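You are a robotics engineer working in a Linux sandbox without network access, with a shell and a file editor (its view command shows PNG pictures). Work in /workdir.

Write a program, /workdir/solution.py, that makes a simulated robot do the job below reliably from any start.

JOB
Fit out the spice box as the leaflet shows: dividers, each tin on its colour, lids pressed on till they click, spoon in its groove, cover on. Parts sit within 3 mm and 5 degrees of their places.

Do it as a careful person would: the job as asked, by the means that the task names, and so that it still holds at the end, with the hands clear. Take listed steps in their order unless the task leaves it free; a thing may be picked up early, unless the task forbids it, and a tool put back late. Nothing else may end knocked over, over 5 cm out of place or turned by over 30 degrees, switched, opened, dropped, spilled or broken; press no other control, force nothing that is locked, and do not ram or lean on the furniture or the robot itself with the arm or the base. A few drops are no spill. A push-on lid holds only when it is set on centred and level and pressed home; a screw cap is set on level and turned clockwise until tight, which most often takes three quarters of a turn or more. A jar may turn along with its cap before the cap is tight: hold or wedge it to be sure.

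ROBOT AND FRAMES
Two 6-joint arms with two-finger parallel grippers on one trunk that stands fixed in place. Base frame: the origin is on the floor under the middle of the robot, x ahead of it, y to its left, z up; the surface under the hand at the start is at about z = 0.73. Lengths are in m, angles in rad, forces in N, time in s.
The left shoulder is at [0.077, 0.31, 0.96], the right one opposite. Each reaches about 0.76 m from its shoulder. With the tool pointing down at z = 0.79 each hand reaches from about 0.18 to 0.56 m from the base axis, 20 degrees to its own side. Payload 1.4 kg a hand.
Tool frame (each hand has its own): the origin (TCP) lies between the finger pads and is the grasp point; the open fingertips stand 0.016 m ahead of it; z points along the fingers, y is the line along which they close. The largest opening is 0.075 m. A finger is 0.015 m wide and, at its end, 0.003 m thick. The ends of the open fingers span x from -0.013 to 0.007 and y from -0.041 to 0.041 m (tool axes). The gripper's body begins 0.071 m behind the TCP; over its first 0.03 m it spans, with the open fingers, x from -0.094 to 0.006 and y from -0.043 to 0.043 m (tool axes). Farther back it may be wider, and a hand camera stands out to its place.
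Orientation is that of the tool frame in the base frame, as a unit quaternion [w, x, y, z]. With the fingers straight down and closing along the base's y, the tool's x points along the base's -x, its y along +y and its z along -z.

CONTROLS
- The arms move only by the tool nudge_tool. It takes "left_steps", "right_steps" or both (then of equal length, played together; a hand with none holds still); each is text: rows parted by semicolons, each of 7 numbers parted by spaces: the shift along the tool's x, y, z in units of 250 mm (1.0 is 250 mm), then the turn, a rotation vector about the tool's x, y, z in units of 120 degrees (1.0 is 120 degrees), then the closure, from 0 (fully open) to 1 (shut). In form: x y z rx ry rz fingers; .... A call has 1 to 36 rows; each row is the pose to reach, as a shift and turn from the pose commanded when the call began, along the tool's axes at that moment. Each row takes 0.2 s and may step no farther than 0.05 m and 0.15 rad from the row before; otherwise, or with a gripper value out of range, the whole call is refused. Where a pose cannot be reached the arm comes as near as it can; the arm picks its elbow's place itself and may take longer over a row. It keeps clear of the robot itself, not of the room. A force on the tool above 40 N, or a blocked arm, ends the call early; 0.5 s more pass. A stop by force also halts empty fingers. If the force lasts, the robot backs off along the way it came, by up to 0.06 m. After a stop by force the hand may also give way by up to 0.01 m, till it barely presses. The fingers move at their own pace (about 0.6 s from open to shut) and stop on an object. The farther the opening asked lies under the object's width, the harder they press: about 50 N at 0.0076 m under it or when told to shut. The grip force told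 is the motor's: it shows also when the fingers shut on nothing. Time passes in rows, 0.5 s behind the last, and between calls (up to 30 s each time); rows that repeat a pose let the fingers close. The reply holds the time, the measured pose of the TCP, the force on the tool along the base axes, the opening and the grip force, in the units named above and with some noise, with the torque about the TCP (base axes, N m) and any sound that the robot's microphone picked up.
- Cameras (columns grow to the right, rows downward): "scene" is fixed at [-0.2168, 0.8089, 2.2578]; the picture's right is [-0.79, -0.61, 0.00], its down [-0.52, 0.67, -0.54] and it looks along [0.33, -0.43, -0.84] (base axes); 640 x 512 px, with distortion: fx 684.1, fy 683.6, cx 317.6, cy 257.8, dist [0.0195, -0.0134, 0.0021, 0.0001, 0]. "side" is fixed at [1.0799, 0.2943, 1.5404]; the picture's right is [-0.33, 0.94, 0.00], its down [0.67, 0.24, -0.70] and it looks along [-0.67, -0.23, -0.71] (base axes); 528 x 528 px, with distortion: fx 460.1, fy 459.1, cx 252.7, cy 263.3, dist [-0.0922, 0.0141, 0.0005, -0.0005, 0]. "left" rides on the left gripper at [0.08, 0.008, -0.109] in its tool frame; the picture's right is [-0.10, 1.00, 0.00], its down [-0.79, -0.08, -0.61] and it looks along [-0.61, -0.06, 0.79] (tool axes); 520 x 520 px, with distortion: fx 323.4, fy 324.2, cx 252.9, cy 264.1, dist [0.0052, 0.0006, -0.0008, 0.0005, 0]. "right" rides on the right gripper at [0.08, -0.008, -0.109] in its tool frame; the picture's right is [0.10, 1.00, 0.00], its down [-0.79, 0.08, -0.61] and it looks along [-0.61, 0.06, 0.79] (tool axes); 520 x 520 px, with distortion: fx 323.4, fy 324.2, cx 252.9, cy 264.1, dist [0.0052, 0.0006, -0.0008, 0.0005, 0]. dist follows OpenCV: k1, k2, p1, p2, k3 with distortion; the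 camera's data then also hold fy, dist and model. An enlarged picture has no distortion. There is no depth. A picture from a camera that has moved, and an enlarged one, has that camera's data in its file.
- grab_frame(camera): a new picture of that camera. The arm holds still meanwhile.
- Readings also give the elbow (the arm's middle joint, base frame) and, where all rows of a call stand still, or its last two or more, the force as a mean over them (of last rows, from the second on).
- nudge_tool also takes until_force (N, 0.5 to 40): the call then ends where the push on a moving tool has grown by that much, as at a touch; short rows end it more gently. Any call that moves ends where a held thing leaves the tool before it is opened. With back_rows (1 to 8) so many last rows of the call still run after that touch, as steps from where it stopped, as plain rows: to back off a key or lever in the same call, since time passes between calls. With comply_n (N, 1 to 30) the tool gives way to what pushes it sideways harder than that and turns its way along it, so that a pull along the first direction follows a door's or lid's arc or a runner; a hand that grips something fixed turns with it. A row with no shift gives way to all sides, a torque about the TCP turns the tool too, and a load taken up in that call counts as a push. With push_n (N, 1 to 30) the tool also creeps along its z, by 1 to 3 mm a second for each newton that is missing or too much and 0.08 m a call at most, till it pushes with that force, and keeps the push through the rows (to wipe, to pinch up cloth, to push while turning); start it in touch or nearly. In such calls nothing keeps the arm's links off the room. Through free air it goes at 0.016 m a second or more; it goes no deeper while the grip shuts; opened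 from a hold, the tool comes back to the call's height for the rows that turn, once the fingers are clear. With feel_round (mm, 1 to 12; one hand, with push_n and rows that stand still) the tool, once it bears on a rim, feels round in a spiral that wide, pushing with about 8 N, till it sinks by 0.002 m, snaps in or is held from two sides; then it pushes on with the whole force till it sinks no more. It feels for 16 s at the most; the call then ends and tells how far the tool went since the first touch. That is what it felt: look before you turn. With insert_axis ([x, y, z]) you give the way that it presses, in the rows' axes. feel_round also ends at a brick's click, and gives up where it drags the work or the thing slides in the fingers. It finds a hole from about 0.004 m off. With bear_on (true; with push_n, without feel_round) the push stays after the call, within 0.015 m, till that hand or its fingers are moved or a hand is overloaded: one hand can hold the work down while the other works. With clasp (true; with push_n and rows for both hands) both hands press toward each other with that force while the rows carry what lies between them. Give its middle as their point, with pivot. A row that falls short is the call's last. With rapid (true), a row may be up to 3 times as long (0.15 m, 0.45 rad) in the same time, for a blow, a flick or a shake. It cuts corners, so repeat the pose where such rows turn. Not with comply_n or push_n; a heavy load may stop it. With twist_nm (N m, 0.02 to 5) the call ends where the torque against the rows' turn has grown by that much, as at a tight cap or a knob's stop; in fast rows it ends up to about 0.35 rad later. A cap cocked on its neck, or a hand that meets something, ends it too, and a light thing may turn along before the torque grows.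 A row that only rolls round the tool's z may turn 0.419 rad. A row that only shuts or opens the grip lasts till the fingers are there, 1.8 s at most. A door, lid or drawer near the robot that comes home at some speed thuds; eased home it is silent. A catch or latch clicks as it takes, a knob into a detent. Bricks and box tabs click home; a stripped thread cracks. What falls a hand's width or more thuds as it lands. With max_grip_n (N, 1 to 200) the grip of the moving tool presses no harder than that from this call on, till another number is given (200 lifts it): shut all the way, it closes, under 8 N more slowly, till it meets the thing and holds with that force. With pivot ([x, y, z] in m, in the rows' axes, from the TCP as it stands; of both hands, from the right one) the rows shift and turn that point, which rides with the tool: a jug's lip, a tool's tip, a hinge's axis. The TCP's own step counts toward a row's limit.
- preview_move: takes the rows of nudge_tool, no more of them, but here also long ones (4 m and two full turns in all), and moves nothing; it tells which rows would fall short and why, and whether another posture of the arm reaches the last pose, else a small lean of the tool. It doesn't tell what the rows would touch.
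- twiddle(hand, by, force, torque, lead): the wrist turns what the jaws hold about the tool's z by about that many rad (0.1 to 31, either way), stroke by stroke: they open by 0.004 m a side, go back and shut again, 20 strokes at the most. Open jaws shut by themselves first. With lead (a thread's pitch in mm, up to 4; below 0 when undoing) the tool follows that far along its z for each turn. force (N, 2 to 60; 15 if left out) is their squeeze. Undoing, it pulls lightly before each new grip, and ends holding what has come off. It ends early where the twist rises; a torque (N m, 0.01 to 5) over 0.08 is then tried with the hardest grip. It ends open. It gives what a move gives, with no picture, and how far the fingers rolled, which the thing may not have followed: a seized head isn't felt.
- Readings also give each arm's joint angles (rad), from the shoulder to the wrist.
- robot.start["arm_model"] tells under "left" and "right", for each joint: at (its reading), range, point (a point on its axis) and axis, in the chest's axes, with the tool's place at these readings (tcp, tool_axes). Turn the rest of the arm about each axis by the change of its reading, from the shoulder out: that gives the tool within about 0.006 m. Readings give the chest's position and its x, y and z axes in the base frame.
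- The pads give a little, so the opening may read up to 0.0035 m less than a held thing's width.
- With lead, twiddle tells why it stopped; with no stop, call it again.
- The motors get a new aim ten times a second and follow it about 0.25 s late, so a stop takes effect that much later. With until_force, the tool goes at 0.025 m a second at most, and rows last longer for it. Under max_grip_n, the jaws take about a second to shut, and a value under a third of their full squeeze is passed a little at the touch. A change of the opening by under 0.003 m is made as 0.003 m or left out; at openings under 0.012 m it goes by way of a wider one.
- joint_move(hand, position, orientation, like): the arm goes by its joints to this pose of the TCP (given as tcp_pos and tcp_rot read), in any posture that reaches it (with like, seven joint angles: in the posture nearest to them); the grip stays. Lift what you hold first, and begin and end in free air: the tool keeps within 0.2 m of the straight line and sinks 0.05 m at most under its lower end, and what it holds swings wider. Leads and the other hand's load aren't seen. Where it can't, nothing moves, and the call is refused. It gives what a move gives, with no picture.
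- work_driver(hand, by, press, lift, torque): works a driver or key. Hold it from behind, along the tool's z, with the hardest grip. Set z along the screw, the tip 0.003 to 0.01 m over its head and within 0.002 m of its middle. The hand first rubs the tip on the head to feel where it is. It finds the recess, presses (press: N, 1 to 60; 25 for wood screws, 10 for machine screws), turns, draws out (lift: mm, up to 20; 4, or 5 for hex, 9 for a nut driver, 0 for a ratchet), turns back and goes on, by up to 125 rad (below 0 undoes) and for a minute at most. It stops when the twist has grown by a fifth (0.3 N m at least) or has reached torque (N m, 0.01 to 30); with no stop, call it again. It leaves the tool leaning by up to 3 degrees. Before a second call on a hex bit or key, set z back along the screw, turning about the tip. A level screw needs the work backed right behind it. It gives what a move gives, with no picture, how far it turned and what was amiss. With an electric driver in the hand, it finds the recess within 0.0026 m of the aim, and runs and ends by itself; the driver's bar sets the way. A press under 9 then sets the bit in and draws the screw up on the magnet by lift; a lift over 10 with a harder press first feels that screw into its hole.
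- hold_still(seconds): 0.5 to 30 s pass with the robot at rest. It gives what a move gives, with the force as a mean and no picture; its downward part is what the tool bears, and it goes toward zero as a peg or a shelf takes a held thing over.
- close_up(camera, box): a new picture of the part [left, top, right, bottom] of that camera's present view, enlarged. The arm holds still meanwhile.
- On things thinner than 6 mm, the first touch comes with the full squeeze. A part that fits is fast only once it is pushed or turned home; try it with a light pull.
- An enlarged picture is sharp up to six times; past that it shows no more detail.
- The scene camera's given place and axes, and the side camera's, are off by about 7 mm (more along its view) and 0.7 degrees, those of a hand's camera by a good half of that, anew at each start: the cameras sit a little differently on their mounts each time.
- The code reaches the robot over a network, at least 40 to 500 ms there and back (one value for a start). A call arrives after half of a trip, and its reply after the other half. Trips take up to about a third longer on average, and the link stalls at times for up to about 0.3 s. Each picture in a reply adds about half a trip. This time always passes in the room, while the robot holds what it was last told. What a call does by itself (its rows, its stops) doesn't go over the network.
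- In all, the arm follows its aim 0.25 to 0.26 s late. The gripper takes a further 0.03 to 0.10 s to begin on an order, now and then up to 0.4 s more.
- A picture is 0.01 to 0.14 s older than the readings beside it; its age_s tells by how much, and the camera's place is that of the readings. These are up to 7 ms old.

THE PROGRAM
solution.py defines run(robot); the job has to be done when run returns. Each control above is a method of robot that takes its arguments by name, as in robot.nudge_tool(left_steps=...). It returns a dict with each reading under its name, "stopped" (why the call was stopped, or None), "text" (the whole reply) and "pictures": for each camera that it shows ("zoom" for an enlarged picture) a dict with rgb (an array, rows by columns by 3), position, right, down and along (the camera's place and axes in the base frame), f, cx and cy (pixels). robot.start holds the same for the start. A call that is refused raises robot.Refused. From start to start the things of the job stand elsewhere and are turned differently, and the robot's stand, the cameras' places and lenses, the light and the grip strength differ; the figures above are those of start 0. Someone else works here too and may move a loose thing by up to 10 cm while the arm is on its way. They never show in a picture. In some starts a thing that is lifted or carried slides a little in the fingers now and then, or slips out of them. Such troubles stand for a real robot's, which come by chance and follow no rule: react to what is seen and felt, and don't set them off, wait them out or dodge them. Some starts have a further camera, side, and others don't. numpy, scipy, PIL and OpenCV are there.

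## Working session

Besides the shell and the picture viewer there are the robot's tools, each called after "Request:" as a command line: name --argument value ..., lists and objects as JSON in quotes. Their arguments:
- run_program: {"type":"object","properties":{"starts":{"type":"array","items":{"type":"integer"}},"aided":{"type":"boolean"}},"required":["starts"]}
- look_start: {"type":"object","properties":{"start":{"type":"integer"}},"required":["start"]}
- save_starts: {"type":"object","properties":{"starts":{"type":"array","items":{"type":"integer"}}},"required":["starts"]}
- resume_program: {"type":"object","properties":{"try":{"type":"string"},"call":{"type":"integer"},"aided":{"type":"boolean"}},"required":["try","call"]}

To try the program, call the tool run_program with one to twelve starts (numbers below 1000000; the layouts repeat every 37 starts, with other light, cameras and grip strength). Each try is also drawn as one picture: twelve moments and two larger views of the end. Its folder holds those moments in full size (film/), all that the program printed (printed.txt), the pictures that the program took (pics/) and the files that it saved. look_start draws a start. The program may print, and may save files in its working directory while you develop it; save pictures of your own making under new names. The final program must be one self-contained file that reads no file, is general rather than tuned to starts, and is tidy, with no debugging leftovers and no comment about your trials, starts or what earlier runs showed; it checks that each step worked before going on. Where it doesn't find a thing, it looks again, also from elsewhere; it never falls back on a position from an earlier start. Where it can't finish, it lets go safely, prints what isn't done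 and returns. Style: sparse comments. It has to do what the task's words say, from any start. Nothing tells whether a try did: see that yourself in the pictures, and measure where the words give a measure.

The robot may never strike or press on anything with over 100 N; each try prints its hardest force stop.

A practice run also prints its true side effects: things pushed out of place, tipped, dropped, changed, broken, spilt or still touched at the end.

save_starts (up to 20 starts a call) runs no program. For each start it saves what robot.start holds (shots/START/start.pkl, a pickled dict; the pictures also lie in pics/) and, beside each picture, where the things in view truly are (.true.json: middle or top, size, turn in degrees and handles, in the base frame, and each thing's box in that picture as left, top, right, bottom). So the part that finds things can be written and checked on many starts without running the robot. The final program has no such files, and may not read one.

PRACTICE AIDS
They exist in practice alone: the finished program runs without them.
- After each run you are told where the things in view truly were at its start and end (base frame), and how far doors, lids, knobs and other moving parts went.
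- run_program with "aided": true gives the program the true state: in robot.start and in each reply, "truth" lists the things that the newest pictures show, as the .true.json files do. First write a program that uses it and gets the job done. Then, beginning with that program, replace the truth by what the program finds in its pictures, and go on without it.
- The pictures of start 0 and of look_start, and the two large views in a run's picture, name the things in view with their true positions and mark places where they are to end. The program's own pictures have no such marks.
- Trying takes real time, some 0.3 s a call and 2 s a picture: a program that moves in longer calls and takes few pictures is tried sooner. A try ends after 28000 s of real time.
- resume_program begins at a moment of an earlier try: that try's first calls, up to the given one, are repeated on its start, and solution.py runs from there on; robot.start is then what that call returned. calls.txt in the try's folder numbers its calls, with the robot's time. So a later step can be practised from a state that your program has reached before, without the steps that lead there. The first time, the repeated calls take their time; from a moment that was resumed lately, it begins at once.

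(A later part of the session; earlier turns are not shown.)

```bash
cd /workdir && cat src/arm.py src/plan0.py src/main.py
```

```text
from kin import *  #dev
from shapes import *  #dev

OPEN = 0.075
ROW = np.array([0.25] * 3 + [np.radians(120)] * 3)
MASSES = np.array([0, 1.4, 0.98, 0.46, 0.35, 0.7])
# Errors of an arm: six joint zeros, the give of four joints under load, and the place and tilt of its foot.
ERROR_MEAN = np.r_[np.radians([0, 0.26, -0.77, 0.3, 0, 0, 0.05, 0.13, 0.54, 1]), 0.002, -0.001, -0.0027, 0, -0.0145]
ERROR_SPREAD = np.r_[np.radians([0.5, 0.25, 0.3, 2.5, 2, 2.5, 0.02, 0.07, 0.1, 0.2]), 0.012, 0.004, 0.002, 0.004, 0.006]
# How far each joint may rest from its aim, held by friction.
PLAY = np.radians([0.15, 0.25, 0.3, 0.48, 0.5, 0.53])

# The plate that carries the arms, as the motors keep clear of it and as the cameras see it.
PLATE = np.array([[-0.3, -0.46, 0.79], [0.15, 0.46, 0.86]])
PLATE_POINTS = lattice(PLATE[0], PLATE[1] + [0.018, 0, 0], 0.02)
# How far each joint gives under a torque, per N m.
GIVE = np.radians([0.15, 0.22, 0.32, 6.0, 6.4, 5.7])


class Trouble(Exception):
    pass


class Missing(Trouble):
    def __init__(self, thing):
        super().__init__(f"the {thing.name} is not where it was")
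        self.thing = thing


def raised(T, height):
    return frame(UP * height) @ T


class Link:
    """The robot, with its latest readings."""

    def __init__(self, robot):
        self.robot, self.last, self.sounds, self.unsure = robot, robot.start, "", set()

    def call(self, control, **arguments):
        try:
            reply = getattr(self.robot, control)(**arguments)
        except self.robot.Refused as refusal:
            raise Trouble(f"{control} was refused: {refusal}")
        if "left_tcp_pos" in reply:
            self.last = reply
        self.sounds += str(reply.get("heard") or "")
        return reply


class Arm:
    """One arm. Poses are true poses of the TCP unless they are called told."""

    def __init__(self, link, name):
        self.link, self.name = link, name
        self.chain = Chain(link.last, name)
        self.mount = MOUNT[name]
        self.errors = ERROR_MEAN.copy()
        self.aim = self.told()
        self.lens, self.skew, self.holding = None, np.eye(4), 0
        self.closure = float(np.clip(1 - self.reading("opening") / OPEN, 0, 1))

    def reading(self, what):
        return self.link.last[f"{self.name}_{what}"]

    def told(self):
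        return frame(self.reading("tcp_pos"), from_quat(self.reading("tcp_rot")))

    def sensitivity(self, told):
        """The tool's shift and turn, in base axes, for each of the arm's errors."""
        q = self.chain.joints(told)
        P, A, T = self.chain.axes(q)
        centres = np.array([P[0], (P[1] + P[2]) / 2, (P[2] + P[3]) / 2, (P[3] + P[4]) / 2, P[5],
                            apply(T, [-0.03, 0, -0.11])])
        torque = [A[i] @ np.cross(MASSES[i:] @ (centres[i:] - P[i]), -9.81 * UP) for i in range(1, 5)]
        J = np.vstack([np.cross(A, T[:3, 3] - P).T, A.T])
        tilt = np.vstack([np.cross(np.eye(3)[:2], T[:3, 3] - P[0]).T, np.eye(3)[:, :2]])
        return q, np.hstack([J, J[:, 1:5] * torque, np.eye(6)[:, :3], tilt]), np.array(torque)

    def mounting(self):
        foot = frame(self.chain.point[0])
        return foot @ twist(np.r_[self.errors[10:], 0]) @ inv(foot)

    def true(self, told):
        q, _, torque = self.sensitivity(told)
        bent = q + self.errors[:6] + np.r_[0, self.errors[6:10] * torque, 0]
        return self.skew @ self.mounting() @ self.chain.fk(bent) @ inv(self.chain.fk(q)) @ told

    def order(self, T):
        told = T
        for _ in range(3):
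            told = told @ inv(self.true(told)) @ T
        return told

    def pose(self):
        return self.true(self.told())

    def posture(self, T):
        return self.chain.joints(inv(self.mounting()) @ T)

    def slack(self, T):
        q = self.posture(T)
        return min(self.chain.slack(q - self.errors[:6]), self.chain.slack(q) + 0.05)

    def span(self, T):
        """How far T is from the shoulder, seen from above."""
        return float(np.linalg.norm(T[:2, 3] - self.chain.base))

    def reaches(self, T, margin=0.06):
        return self.slack(T) > margin

    def berth(self, T, P):
        """The gap that the motors reckon between these points of the hand, on its way down, and the robot itself."""
        if T[0, 3] > 0.39:
            return 0.05
        P = apply(self.chain.fk(self.posture(T) - self.errors[:6]), P)
        shoulder = np.maximum(np.linalg.norm(P[:, :2] - self.chain.base, axis=1) - 0.045, PLATE[1, 2] - P[:, 2])
        plate = np.maximum((P - PLATE[1]).max(1), (PLATE[0] - P)[:, 1])
        return float(np.minimum(plate, shoulder).min())

    def blinded(self, T):
        """How far the plate stands in the camera's way to the fingers' place at T, from a little over it."""
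        eye, (front, _, top) = apply(raised(T, 0.05), self.mount[:3, 3]), PLATE_POINTS.max(0)
        return max(front + 0.015 - np.interp(top, [T[2, 3], eye[2]], [T[0, 3], eye[0]]), 0)

    def within_reach(self, T):
        """T, drawn in toward the shoulder or pushed out as far as it takes to reach it."""
        out = np.r_[unit(T[:2, 3] - self.chain.base), 0]
        for shift in np.r_[0, np.outer(np.arange(0.005, 0.2, 0.005), [-1, 1]).ravel()]:
            if self.reaches(frame(out * shift) @ T):
                return frame(out * shift) @ T
        return None

    def nearest(self, T):
        T = self.within_reach(T)
        if T is None:
            raise Trouble(f"a pose is out of the {self.name} arm's reach")
        return T

    def route(self, A, B, step=0.035):
        """Poses from A to B that turn about the vertical as far as they can, so that a load stays upright."""
        w, _, _, z = to_quat(B[:3, :3] @ A[:3, :3].T)
        turn = wrap(2 * np.arctan2(z, w))
        for turn in (turn, turn - 2 * np.pi * np.sign(turn)):
            rest = rotvec(A[:3, :3].T @ rot(-UP * turn) @ B[:3, :3])
            n = int(max(np.linalg.norm(B[:3, 3] - A[:3, 3]) / step, (abs(turn) + np.linalg.norm(rest)) / 0.13)) + 1
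            path = [frame(A[:3, 3] + (B[:3, 3] - A[:3, 3]) * s, rot(UP * turn * s) @ A[:3, :3] @ rot(rest * s))
                    for s in np.arange(1, n) / n]
            path = [T if self.reaches(T, 0.02) else self.within_reach(T) for T in path]
            if all(T is not None for T in path):
                return path + [B]
        raise Trouble(f"the {self.name} arm finds no way")

    def send(self, aims):
        """Play told poses as rows."""
        rows = [self.aim]
        for T in aims:
            d = untwist(inv(rows[-1]) @ T)
            n = int(max(np.linalg.norm(d[:3]) / 0.045, np.linalg.norm(d[3:]) / 0.145)) + 1
            rows += [rows[-1] @ twist(d * k / n) for k in range(1, n + 1)]
        for first in range(1, len(rows), 36):
            part = rows[first:first + 36]
            text = "; ".join(" ".join(f"{v:.5f}" for v in [*untwist(inv(self.aim) @ T) / ROW, self.closure])
                             for T in part)
            reply = self.link.call("nudge_tool", **{f"{self.name}_steps": text})
            self.aim, short = part[-1], reply["stopped"] or "out of reach" in reply["text"]
            if short:
                __import__("devkit").note("SHORT", reply["text"].split("\n")[0][:200])  #dev
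                self.aim = self.told()
                self.link.unsure |= {"left", "right"} if reply["stopped"] else {self.name}
            if self.reading("opening") < self.holding:
                raise Trouble(f"the {self.name} hand has lost its hold")
            if reply["stopped"]:
                raise Trouble(reply["stopped"])
            if short:
                return

    def follow(self, path):
        self.send([self.order(T) for T in path])

    def move(self, T, step=0.035, rest=2):
        self.follow(self.route(self.true(self.aim), T, step) + [T] * rest)

    def sync(self):
        """In free air, give the aim anew where a stop or a push has left it unknown."""
        astray = np.abs(self.chain.joints(self.aim) - np.array(self.reading("joint angles"))[JOINTS]) / PLAY
        if self.name in self.link.unsure or astray.max() > 5:
            __import__("devkit").note("  sync", self.name, self.name in self.link.unsure, astray)  #dev
            with contextlib.suppress(Trouble):
                self.link.call("joint_move", hand=self.name, position=self.aim[:3, 3].tolist(),
                               orientation=to_quat(self.aim[:3, :3]), like=self.reading("joint angles"))
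                self.link.unsure.discard(self.name)

    def shaken(self, aims, sizes):
        """Told poses with every joint swung to and fro by so many times its play."""
        swing = PLAY * [1, 0.6, -0.6, 1, 1, 1]
        return [self.chain.fk(self.chain.joints(T) + swing * size * (-1) ** (k // 2))
                for k, (T, size) in enumerate(zip(aims, sizes))]

    def wrist_turns(self, point, shift, yaw=0.0):
        """Turns of the three wrist joints that shift a point of the tool sideways and turn it about the vertical."""
        J = self.chain.jacobian(self.chain.joints(self.aim))
        J[:3] += np.cross(J[3:].T, self.aim[:3, :3] @ point).T
        return np.r_[0, 0, 0, np.linalg.solve(J[[0, 1, 5], 3:], np.r_[shift[:2], yaw])]

    def wiggle(self, aims, point, axes, sizes):
        """Go through told poses while the wrist sways a point along two level axes and about the vertical."""
        k = np.arange(1, len(aims) + 1)
        turns = np.array([self.wrist_turns(point, axes[:3, 0]), self.wrist_turns(point, axes[:3, 1]),
                          self.wrist_turns(point, 0 * UP, 1)])
        waves = np.sin(2 * np.pi * np.outer(k, [1 / 4.3, 1 / 8, 1 / 5.5])) * sizes @ turns
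        fade = np.minimum((len(aims) - k) / 6, 1)
        self.send([self.chain.fk(self.chain.joints(T) + w * f) for T, w, f in zip(aims, waves, fade)])

    def line(self, shift, step):
        n = int(np.linalg.norm(shift) / step) + 1
        return [frame(shift * k / n) @ self.aim for k in range(1, n + 1)]

    def slide(self, shift, step=0.004):
        self.send(self.line(np.asarray(shift, float), step))

    def lag(self, T):
        """T, moved out by as much as the hand trails inward on its way down."""
        return frame(0.0016 * np.r_[unit(T[:2, 3] - self.chain.base), 0]) @ T

    def descend(self, T, height):
        """Come down on T from this height, with the joints freed of their friction and their lag made up for."""
        top = self.nearest(raised(T, height))
        path = [self.order(P) for P in self.route(self.true(self.aim), top, 0.015)]
        path += self.shaken([path[-1]] * 9, np.linspace(2.5, 0, 9))
        self.send(path + [self.order(self.lag(P)) for P in self.route(top, T, 0.005)])

    def trim(self, T, point=(0, 0, 0), level=0.0007, upright=np.inf, tries=6):
        """Bring a point of the tool to where T has it: sideways by the light wrist joints, in height by the shoulder."""
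        last = np.zeros(6)
        for attempt in range(tries + 1):
            now = self.pose()
            miss = np.r_[apply(T, point) - apply(now, point), rotvec(T[:3, :3] @ now[:3, :3].T)[2]]
            high = abs(miss[2]) > upright
            if attempt == tries or (np.hypot(*miss[:2]) < level and abs(miss[3]) < 6 * level and not high):
                return miss
            q, aim = np.array(self.reading("joint angles"))[JOINTS], self.chain.joints(self.aim)
            J = self.chain.jacobian(q)
            J[:3] += np.cross(J[3:].T, now[:3, :3] @ point).T
            rows, joints = ([0, 1, 2, 3], [1, 3, 4, 5]) if high else ([0, 1, 3], [3, 4, 5])
            turn = np.zeros(6)
            turn[joints] = np.clip(np.linalg.solve(J[[0, 1, 2, 5]][np.ix_(rows, joints)], miss[rows]), -0.03, 0.03)
            way = np.sign(turn) * (np.abs(turn) > 0.001)
            ahead = np.where(way == last, np.clip(way * (aim - q), 0.8 * PLAY, 2 * PLAY), 0.8 * PLAY)
            goal, last = np.where(way != 0, q + turn + way * ahead, aim), np.where(way != 0, way, last)
            self.send([self.chain.fk(aim + (goal - aim) * s) for s in (0.6, 1)])

    def pressing(self, aim, point, force):
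        """The aim that makes a point of the tool, at rest under this aim, press straight down with this force."""
        q = self.chain.joints(aim)
        J = self.chain.jacobian(q)
        return self.chain.fk(q - GIVE * force * (J[2] + np.cross(J[3:].T, aim[:3, :3] @ point)[:, 2]))

    def grip(self, opening):
        self.closure = float(np.clip(1 - opening / OPEN, 0, 1))
        self.send([self.aim] * 2)

    def look(self, box=None):
        if box is None:
            view = self.lens = View(self.link.call("grab_frame", camera=self.name)["pictures"][self.name])
        else:
            view = View(self.link.call("close_up", camera=self.name, box=box)["pictures"]["zoom"])
        view.arm, view.opening = self, self.reading("opening")
        self.place(view)
        return view

    def zoom(self, P):
        """An enlarged picture of the points P."""
        uv = self.lens.pixels(apply(inv(self.pose() @ self.mount), P))
        half = np.clip(np.ptp(uv, axis=0).max() / 2 + 4, 44, 250)
        centre = np.clip((uv.min(0) + uv.max(0)) / 2, half, self.lens.w - half)
        return self.look([int(v) for v in (*(centre - half), *(centre + half))])

    def place(self, view):
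        """Give a view its true pose and mark what the gripper and the plate hide."""
        view.tool = self.true(view.told @ inv(MOUNT[self.name]))
        view.T = view.tool @ self.mount
        view.blocked[:] = 0
        for part in gripper_parts(view.opening):
            view.block(apply(view.tool, part), 0.02)
        view.block(apply(self.skew @ self.mounting(), PLATE_POINTS), 0.02)
from arm import *  #dev

SURVEY = {"left": [(0.3, 0.1, 0.2), (0.3, 0.1, -0.15), (-0.4, -0.3, -0.15), (-0.4, -0.3, 0.3), (-0.9, -0.8, 0.1)],
          "right": [(0.2, -0.25, 0.3), (0.2, -0.1, -0.15), (0.8, 0.5, -0.15), (0.8, 0.3, 0.3), (0.8, 0.8, 0.25)]}
PARK = {"left": (0.27, 0.43, 1.0), "right": (0.29, -0.31, 1.0)}
WATCH = {"left": [(0.29, 0.47, 1.05), (0.21, 0.3, 1.05)], "right": [(0.28, -0.28, 1.05), (0.49, -0.26, 1.01)]}
SEARCH = [(0.33, 0.42), (0.52, 0.42), (0.3, 0.15), (0.5, 0.15), (0.3, -0.08), (0.55, -0.08), (0.3, -0.3), (0.58, -0.3)]


def survey_pose(arm, bearing, yaw, lean):
    r = 0.29 + 0.2 * lean
    return frame(np.r_[arm.chain.base + r * np.array([np.cos(bearing), np.sin(bearing)]), 0.97], pointing(yaw, lean))


def park_pose(arm):
    return frame(PARK[arm.name], pointing(0, 0.1))


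def watch_pose(arm, eye, point):
    way = point - eye
    R = pointing(np.arctan2(way[1], way[0]), np.arctan2(np.hypot(*way[:2]), -way[2]) - 0.32)
    return frame(eye - R @ arm.mount[:3, 3], R)


def gazing(arm, point, R, distance, row=130):
    """The tool's pose with these axes from which its camera has the point in the given row."""
    ray = R @ arm.mount[:3, :3] @ unit([0, (row - 264) / 324, 1])
    return frame(point - distance * ray - R @ arm.mount[:3, 3], R)


def calibration_poses(arm, centre, count):
    """Poses that see the box and together tell the most about the arm's errors."""
    rng = np.random.default_rng(0)
    bearing = np.arctan2(*(centre[:2] - arm.chain.base)[::-1])
    poses = []
    for yaw, lean, side, distance in rng.uniform([-1.7, -0.25, -0.5, 0.25], [1.7, 0.55, 0.5, 0.36], (1500, 4)):
        T = gazing(arm, centre, pointing(bearing + yaw, lean) @ rot([side, 0, 0]), distance)
        steep = (T @ arm.mount)[2, 3] - centre[2] > 0.72 * distance
        if steep and T[2, 3] > TABLE + 0.14 and 0.27 < T[0, 3] < centre[0] + 0.02 and arm.reaches(T, 0.12):
            poses.append(T)
    rows = [arm.sensitivity(T)[1] * ERROR_SPREAD / np.repeat([0.0007, 0.002], 3)[:, None] for T in poses[:120]]
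    info, chosen = np.eye(len(ERROR_SPREAD)), []
    for _ in range(count):
        best = int(np.argmax([np.linalg.slogdet(info + J.T @ J)[1] for J in rows]))
        J = rows.pop(best)
        info += J.T @ J
        chosen.append(poses.pop(best))
    return sorted(chosen, key=lambda T: arm.chain.joints(T)[5])
from job import *  #dev


def run(robot):
    job = Job(robot)
    try:
        job.survey()
        job.work()
    except Exception as trouble:
        print(f"Stopped: {trouble}.")
    finally:
        job.leave()
    left = [thing.name for thing in job.world.todo()]
    print("Not done: " + ", ".join(left) + "." if left else "The spice box is fitted out and covered.")
```

```bash
cd /workdir && cat src/shapes.py src/grasps.py
```

```text
from fit import *  #dev
from tones import *  #dev

TABLE = 0.73
FLOOR = 0.01
NECK = 0.035
SPOTS = {"red": (0.06, 0.03), "yellow": (0.0, 0.03), "green": (-0.06, 0.03),
         "blue": (0.06, -0.03), "black": (0.0, -0.03), "purple": (-0.06, -0.03)}
FINGER = np.array([[6.3, 23.5, -52.4], [5.5, 7.7, -12.4], [5.4, 2.9, 15.2], [4.4, 0.5, 15.7],
                   [-6.1, 0.5, 15.7], [-18.9, 0.45, 1.25], [-54, 2.7, -38.6]]) / 1000


def finger_shape(opening):
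    s = Shape()
    for side in (1, -1):
        V = ((FINGER + [0, opening / 2, 0]) * [1, side, 1])[::side]
        for a, b in zip(V, V[1:]):
            s.line(a, b, [1, 0, 0], [1, 0, 0], crease=LIGHTER, step=0.0012 if max(a[2], b[2]) > 0.01 else 0.003)
    return s


def gripper_parts(opening):
    """Convex sets of points, in the tool's frame, that hold the fingers and the gripper's body."""
    parts = [np.array([[x, y, z] for x in (-0.09, 0.006) for y in (-0.05, 0.05) for z in (-0.069, -0.11)])]
    for side in (1, -1):
        V = np.vstack([FINGER, [[0.007, 0.002, -0.07], [0.007, 0.025, -0.07], [-0.07, 0.025, -0.07],
                                [-0.07, 0.002, -0.07], [0.0055, 0, -0.0124], [-0.031, 0, -0.0124]]])
        V = (V + [0, opening / 2, 0]) * [1, side, 1]
        parts += [V[V[:, 2] > -0.013], V[V[:, 2] < -0.012]]
    return parts


@functools.cache
def hand_points(opening):
    """Points on the hand in the tool's frame, and how much room each one wants."""
    z = np.r_[15.7, 13:-12:-3, -16:-71:-9] / 1000
    back = np.interp(-z, -FINGER[4:, 2], FINGER[4:, 0])
    thick = np.interp(-z, -FINGER[2::-1, 2], FINGER[2::-1, 1])
    finger = np.array([[0.0055 + (b - 0.0055) * s, opening / 2 + t * k, h]
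                       for h, b, t in zip(z, back, thick) for s in np.linspace(0, 1, 5) for k in (0, 1)])
    body = np.vstack([lattice((-0.094, -0.045, -0.2), (0.006, 0.045, -0.071), 0.022),
                      lattice((0.03, -0.03, -0.15), (0.1, 0.03, -0.1), 0.022)])
    finger = np.vstack([finger, lattice((-0.08, opening / 2, -0.08), (0, opening / 2 + 0.022, -0.065), 0.022)])
    P = np.vstack([finger, finger * [1, -1, 1], body])
    return P, np.clip(-0.1 * P[:, 2], 0, 0.01)


def lattice(low, high, step):
    axes = [np.linspace(a, b, int((b - a) / step + 1.5)) for a, b in zip(low, high)]
    return np.stack(np.meshgrid(*axes), -1).reshape(-1, len(axes))


def oblong(x0, x1, y0, y1):
    return np.array([[x0, y0], [x1, y0], [x1, y1], [x0, y1]])


def contrast(inside, outside):
    """The direction of the change in log colour from one material to another."""
    a, b, light = np.subtract(MATERIALS[outside][:3], MATERIALS[inside][:3])
    return unit([light + a, light, light + b])


def box_shape():
    """The box, from the middle of its six spots on its floor."""
    s = Shape()
    s.trust = 3
    for colour, at in SPOTS.items():
        s.ring(0.0228, 0, crease=contrast(colour, "table"), face="paint", at=at, n=28)
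    s.trust = 1
    s.outline(oblong(-0.0878, 0.0878, -0.0578, 0.0578), 0, crease=-LIGHTER, face="paint")
    s.trust = 0.3
    s.outline(oblong(-0.0877, 0.0877, -0.0578, 0.0578), 0.028, rim=LIGHTER, crease=LIGHTER, face="mouth")
    s.outline(oblong(-0.0621, 0.0621, -0.0943, -0.064), 0.028, rim=ANY, crease=LIGHTER, face="mouth")
    lip, shoulder = oblong(-0.0932, 0.0932, -0.0998, 0.0632), oblong(-0.0994, 0.0994, -0.106, 0.0694)
    s.outline(lip, 0.0278, crease=-LIGHTER)
    s.trust = 0.6
    s.outline(lip, 0.0278, rim=LIGHTER, face="above slope")
    s.outline(shoulder, 0.02, rim=LIGHTER, crease=-LIGHTER, face="below slope")
    s.corners(shoulder, -FLOOR, 0.019, LIGHTER)
    s.trust = 0.1
    s.outline(shoulder, -FLOOR, rim=LIGHTER, face="foot")
    for x0, x1, y0, y1, z in [(-93, -88, -99.5, 63, 27.5), (88, 93, -99.5, 63, 27.5),
                              (-93, 93, 58, 63, 27.5), (-93, 93, -64, -58, 27.5),
                              (-93, 93, -99.5, -94.5, 27.5), (-99, -93, -106, 69, 20),
                              (93, 99, -106, 69, 20), (-99, 99, 63, 69, 20),
                              (-99, 99, -106, -94.5, 20), (-99, 99, -106, 69, 0)]:
        s.block(np.array([x0, y0, -10]) / 1000, np.array([x1, y1, z]) / 1000)
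    return s


def tin_shape(colour, whole=False):
    """A tin; `whole` adds the edges that tell its ends apart when it lies on its side."""
    s = Shape()
    label = LIGHTER if colour == "black" else contrast(colour, "table")
    s.ring(0.02367, 0.0075, crease=label, face="band", n=36)
    s.ring(0.02367, 0.031, crease=-label, face="band", n=36)
    s.ring(0.021, 0.0416, crease=LIGHTER, rim=-LIGHTER, face="mouth")
    s.ring(0.0227, 0.0416, rim=-LIGHTER, crease=-LIGHTER)
    if whole:
        s.ring(0.0235, 0, rim=ANY, crease=ANY, face="foot", n=36)
        s.ring(0.0233, 0.0347, crease=ANY, face="band", n=36)
        s.walls.append((0.0237, 0.009, 0.03, label))
    s.drums += [(0.022, 0, 0.0417), (0.0234, 0, 0.0345)]
    return s


def lid_shape():
    s = Shape()
    s.ring(0.02505, 0.00835, rim=WARMER, crease=-LIGHTER, n=80)
    s.ring(0.00705, 0.0233, rim=LIGHTER, n=24)
    s.walls.append((0.00715, 0.018, 0.023, LIGHTER))
    s.drums += [(0.0056, 0.008, 0.017), (0.007, 0.017, 0.023), (0.0245, 0, 0.0082)]
    return s


def divider_shape(half, notches=()):
    """A divider, from the middle of its lower edge; without notches on top it has one below."""
    s, foot = Shape(), oblong(-half, half, -0.0024, 0.0024)
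    ends = [-half, *(x + dx for x in notches for dx in (-0.003, 0.003)), half]
    for x0, x1 in zip(ends[::2], ends[1::2]):
        s.outline(oblong(x0 + 0.0002, x1 - 0.0002, -0.0024, 0.0024), 0.0258, rim=ANY, crease=-LIGHTER, step=0.0015)
    s.outline(foot, 0.0002, rim=ANY, face="foot", step=0.003)
    s.corners(foot, 0.001, 0.025, ANY)
    low = 0.014 if notches else 0.001
    for x, side in itertools.product(ends[1:-1] or (-0.003, 0.003), (1, -1)):
        s.line((x, side * 0.0024, low), (x, side * 0.0024, low + 0.011), (0, side, 0), (0, side, 0), crease=ANY, step=0.0015)
    s.block((-half + 0.0005, -0.0021, 0.0005), (half - 0.0005, 0.0021, 0.0255))
    return s


def rack_shape():
    s = Shape()
    s.outline(oblong(-0.054, 0.054, -0.0475, 0.0475), 0.006, rim=contrast("brown", "table"))
    for x0, x1 in ((-0.0475, -0.0365), (0.0365, 0.0475)):
        for y0, y1 in ((-0.0475, -0.0375), (-0.0305, -0.0035), (0.0035, 0.0305), (0.0375, 0.0475)):
            s.outline(oblong(x0, x1, y0, y1), 0.016, crease=-LIGHTER, rim=ANY)
            s.block((x0 + 0.001, y0 + 0.001, 0), (x1 - 0.001, y1 - 0.001, 0.015))
    s.block((-0.053, -0.0465, 0), (0.053, 0.0465, 0.005))
    return s


def spoon_shape():
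    """The spoon, from the middle of its length, with its bowl toward +x."""
    s = Shape()
    handle = [[0.023, 0.00237, 0.0034], [-0.0538, 0.00424, 0.0025], [-0.0538, -0.00424, 0.0025], [0.023, -0.00237, 0.0034]]
    for a, b, step in zip(handle, handle[1:], (0.002, 0.0006, 0.002)):
        s.line(a, b, crease=WARMER, step=step)
    a = np.linspace(-2.8, 2.8, 36)
    s.add(np.column_stack([0.0383 + 0.0152 * np.cos(a), 0.01055 * np.sin(a), 0.0062 + 0 * a]),
          unit(np.column_stack([-0.0152 * np.sin(a), 0.01055 * np.cos(a), 0 * a])), UP, UP, SKIP, WARMER)
    s.block((-0.054, -0.004, 0), (0.023, 0.004, 0.002))
    s.block((0.025, -0.009, 0), (0.052, 0.009, 0.003))
    return s


def cover_shape():
    s = Shape()
    foot, gold = oblong(-0.0992, 0.0992, -0.0875, 0.0875), contrast("brass", "brown")
    s.outline(foot, 0, rim=LIGHTER, face="foot")
    s.corners(foot, 0, 0.049, LIGHTER)
    s.outline(oblong(-0.0988, 0.0988, -0.0871, 0.0871), 0.05, rim=LIGHTER)
    s.outline(oblong(-0.0877, 0.0877, -0.076, 0.076), 0.05, crease=gold, face="paint")
    s.outline(oblong(-0.0855, 0.0855, -0.0738, 0.0738), 0.05, crease=-gold, face="paint")
    s.ring(0.0141, 0.0517, crease=gold, face="paint", n=24)
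    s.ring(0.0098, 0.0746, rim=ANY, n=24)
    s.drums += [(0.007, 0.05, 0.066), (0.0108, 0.066, 0.0725)]
    s.block((-0.099, -0.087, 0), (0.099, 0.087, 0.0495))
    return s


def leaflet_shape():
    """The leaning leaflet and its stand as steps, from the middle of its lower edge."""
    s = Shape()
    for z in np.arange(0, 0.26, 0.02):
        s.block((0.577 * z, -0.215, 0), (0.25, 0.215, z + 0.02))
    return s
from arm import *  #dev
from things import *  #dev
from plan0 import *  #dev

LEANS = np.radians(np.arange(-30, 56, 5))
TIP = np.array([0, 0, 0.0157])


class Grasp:
    """The tool's pose in a thing's frame, with the thing's width there and the opening to come with.

    The thing is set down at the pose `slant` from the one in which it is to come to rest.
    """

    def __init__(self, T, width=0.0, wide=0.0, cost=0.0, slant=np.eye(4)):
        self.T, self.width, self.wide, self.loose, self.cost = T, width, wide, min(width + 0.008, wide), cost
        self.lean, self.slant = np.arccos(-T[2, 2]), slant


def pinch(x, foot, yaw, lean, width, wide, cost=0.0):
    """A grasp at x along the thing, with the fingertips' lowest corner at the height foot."""
    R = pointing(yaw, lean)
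    height = foot + 0.0052 * np.cos(lean) + 0.0055 * abs(np.sin(lean))
    cost += 4 * lean ** 2 + 30 * max(abs(lean) - 0.45, 0) ** 2
    return Grasp(frame([x, 0, height] - R @ [0, 0, 0.0105], R), width, wide, cost)


# Grasps at the very end of the spoon's handle.
RAKES = [pinch(-0.049, 0, 0, lean, 0.006, 0.02, 1.1) for lean in (0.7, 0.8)]


def grasps_for(thing):
    if thing.kind == "divider":
        best = 0.072 - thing.radius
        return [pinch(x, 0.004, 0, lean, 0.005, 0.019, 25 * abs(x - best) + 4 * lean ** 2) for lean in LEANS[2:-4]
                for x in best + np.arange(-0.05, 0.021, 0.01) if abs(x) < 0.7 * thing.radius]
    if thing.kind == "tin":
        return [pinch(0, 0.0305, 0, lean, 0.047, 0.066) for lean in LEANS]
    if thing.kind == "lid":
        return [pinch(0, 0.0112, 0, lean, 0.0143, 0.032) for lean in LEANS]
    if thing.kind == "spoon":
        ways = itertools.product(np.arange(-0.035, 0.02, 0.01), turns(2), LEANS[:-3])
        return [pinch(x, 0, yaw, lean, 0.006, 0.02, 20 * abs(x - 0.005)) for x, yaw, lean in ways] + RAKES
    return [pinch(0, 0.0555, yaw, lean, 0.0224, 0.045, 4 * lean ** 2) for yaw in turns(18) for lean in LEANS[3:-4]]


def righting_grasps(thing):
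    """Grasps across a tin or a lid that has toppled; let go at a slant on the edge of its foot, it rocks upright."""
    z, r, most = (0.029, 0.0235, 0.55) if thing.kind == "tin" else (0.004, 0.025, 0.85)
    grasps = []
    for side, lean, slant in itertools.product((1, -1), (0.2, 0.5, 0.7, 0.85), (0.5 * most, most)):
        R, edge = pointing(0, side * (lean + slant)), flat(side * r, 0)
        grasps.append(Grasp(frame([0, 0, z] - R @ [0, 0, 0.0115], R), 2 * r, 2 * r + 0.014, slant + lean ** 2,
                            edge @ frame(R=rot([0, side * slant, 0])) @ inv(edge)))
    return grasps


def strokes(arm, thing):
    """Ways to draw a thing nearer: the first pose of what draws it, its shifts from there, and the cost.

    The shut fingers draw the box from behind its near wall.
    The spoon rakes a lid in by its knob, which it holds in the hollow between bowl and handle.
    """
    out = np.r_[unit(thing.T[:2, 3] - arm.chain.base), 0]
    bearing, found = np.arctan2(out[1], out[0]), []
    if thing.kind == "box":
        inner = -thing.T[:2, :2].T @ out[:2]
        point = apply(thing.T, np.r_[inner * np.min([0.073, 0.043] / np.abs(inner)), 0.014])
        for lean, length in itertools.product((0.2, 0.3, 0.4), (0.05, 0.035)):
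            R = pointing(bearing, lean)
            found.append((frame(point - R @ TIP, R), np.outer([0, 0.25, 0.5, 0.75, 1], -length * out), lean - 40 * length))
        return found
    ways = (1, -1), (0, 0.15, -0.15, 0.35, -0.35, 0.55, -0.55), (0, 0.07), (0.11, 0.085, 0.06)
    for side, skew, pitch, length, (along, slope) in itertools.product(*ways, ((0.013, 0.75), (0.018, 0.57), (0.024, 0.36))):
        knob = flat(*thing.T[:3, 3] + UP * 0.011, bearing + skew)
        way = length * np.array([-np.sin(slope), side * np.cos(slope), 0])
        legs = np.vstack([np.zeros(3), np.outer([0, 0.2, 0.5, 0.75, 1], way) + [0, side * 0.014, 0]]) @ knob[:3, :3].T
        S = knob @ frame(R=rot([0, -pitch, 0])) @ flat(-along, -side * 0.018)
        found.append((S, legs, 30 * arm.span(frame(legs[-1]) @ thing.T) + 200 * along + 2 * pitch - 21))
    return found


def stroke_effort(world, arm, thing, T, legs):
    """What speaks against a stroke of the hand from T, and against the thing's way before it."""
    (P, room), others = hand_points(0.0), world.others(thing, world.spoon)
    outline = apply(thing.T, thing.shape.rows[::3, 0]) * [1, 1, 0] + UP * (TABLE + 0.002)
    cost = strain(arm, T, 0.1) + strain(arm, frame(legs[-1]) @ T, 0.1) + world.misgiving(T)
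    for way in (legs[-1], legs[-3], np.zeros(3)) if np.isfinite(cost) else ():
        gap = world.clearance(apply(frame(way) @ T, P), room, thing, world.spoon)
        free = min(world.distance(outline + way, others).min(), (outline + way)[:, 1].min() - world.wall - 0.01)
        if gap < 0.002 or way.any() and free < 0.002:
            return np.inf
        cost += 50 * (max(0.008 - gap, 0) + max(0.008 - free, 0))
    return cost


def best_stroke(world, arm, thing, hold):
    """The cost, the tool's first pose and the shifts of the best stroke; hold is the tool's pose in what draws."""
    best = np.inf, None, None
    for S, legs, cost in sorted(strokes(arm, thing), key=lambda stroke: stroke[2]):
        if cost < best[0]:
            best = min(best, (cost + stroke_effort(world, arm, thing, S @ hold, legs), S @ hold, legs), key=lambda b: b[0])
    return best


def lookouts(world, arm, point):
    """Two poses from which an arm sees this point of the table from different sides."""
    bearing, found = np.arctan2(*(point[:2] - arm.chain.base)[::-1]), []
    for yaw, lean, roll in itertools.product((0, 0.5, -0.5, 1, -1), np.arange(-0.45, 0.8, 0.15), (0, 0.3, -0.3)):
        T = gazing(arm, point, pointing(bearing + yaw, lean) @ rot([roll, 0, 0]), 0.32)
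        eye = apply(T, arm.mount[:3, 3])
        if T[2, 3] > TABLE + 0.14 and min(T[0, 3], eye[0]) > 0.21 and world.headroom(T) > 0.03:
            found.append((strain(arm, T, 0) + 10 * np.sum((eye - point)[:2] ** 2) + 0.1 * yaw ** 2, eye, T))
    pairs = list(itertools.combinations([f for f in found if f[0] < 1.5], 2))
    pair = min(pairs, key=lambda p: p[0][0] + p[1][0] + 8 * max(0.2 - np.linalg.norm(p[0][1] - p[1][1]), 0), default=())
    return [T for _, _, T in pair]


def strain(arm, T, care):
    """What speaks against the posture that holds the tool at T; infinite where it is out of reach."""
    idle = PARK["right" if arm.name == "left" else "left"]
    if np.linalg.norm(apply(T, [[0, 0, 0], [0.08, 0, -0.11], [0, 0, -0.2]])[:, :2] - idle[:2], axis=1).min() < 0.2:
        return np.inf
    slack = arm.slack(T)
    if slack > 0.05:
        slack = min(slack, arm.slack(raised(T, 0.03)) + 0.02)
    if slack < 0.05:
        return np.inf
    q = arm.posture(T)
    bend = 2 * np.arccos(min(np.cos(arm.chain.bend(q) / 2) + 0.012, 0.997))
    return 30 * max(0.2 - slack, 0) ** 2 + 0.05 * q[5] ** 2 + care * (1 / np.sin(min(bend, np.pi / 2)) - 1) ** 2


def efforts(world, arm, thing, grasps, T, placing, before=None):
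    """For each grasp of a thing at T: the least cost, and the pose in which the hand then has the thing.

    Grasps that failed `before` are passed over. Near the robot, a flat thing may be rolled a little in taking it.
    """
    rolls = (0, -0.08, 0.08, -0.16, 0.16) if thing.kind in ("divider", "spoon") and T[0, 3] < 0.3 and not placing else (0,)
    stances = [thing.stand(T) @ frame(R=rot(UP * yaw) @ rot([roll, 0, 0])) for yaw in thing.symmetry for roll in rolls]
    found = [(np.inf, None)] * len(grasps)
    for k, grasp in enumerate(grasps):
        if before and before[k][1] is None:
            continue
        P, room = hand_points(grasp.loose if placing else grasp.wide)
        best = found[k]
        poses = [S @ grasp.slant if placing else S for S in stances]
        askew = [0, 20, 0] if placing or not thing.astray else [1.5, 20, 0]
        costs = [askew @ (S @ grasp.T)[2, :3] ** 2 + strain(arm, S @ grasp.T, 2.0 if placing else 0.4) for S in poses]
        for cost, S in sorted(zip(costs, poses), key=lambda s: s[0]):
            if cost >= best[0]:
                break
            gap, berth = world.clearance(apply(S @ grasp.T, P), room, thing), arm.berth(S @ grasp.T, P)
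            if gap > 0.001 and berth > (0.006 if placing else -0.005):
                cost += 150 * max(0.005 - gap, 0) + 120 * max(0.018 - berth, 0) + world.misgiving(S @ grasp.T)
                cost += 30 * arm.blinded(S @ grasp.T)
                best = min(best, (cost, S), key=lambda b: b[0])
        found[k] = best
    return found


class Trip:
    """The cheapest way for one arm to bring a thing from one pose to another, given the efforts at both."""

    def __init__(self, arm, thing, grasps, picks, places, care=1.0):
        costs = [care * g.cost + a[0] + b[0] for g, a, b in zip(grasps, picks, places)]
        k = int(np.argmin(costs))
        self.arm, self.thing, self.cost, self.grasp = arm, thing, costs[k], grasps[k]
        self.source, self.target = picks[k][1], places[k][1]
        self.final, self.inside, self.errand, self.faults = False, False, None, 0

    def goal(self, height=0.0, offset=np.eye(4)):
        """The tool's pose that holds the thing so high over its seat."""
        return raised(self.box.T @ self.seat @ offset @ inv(self.held), height)
```

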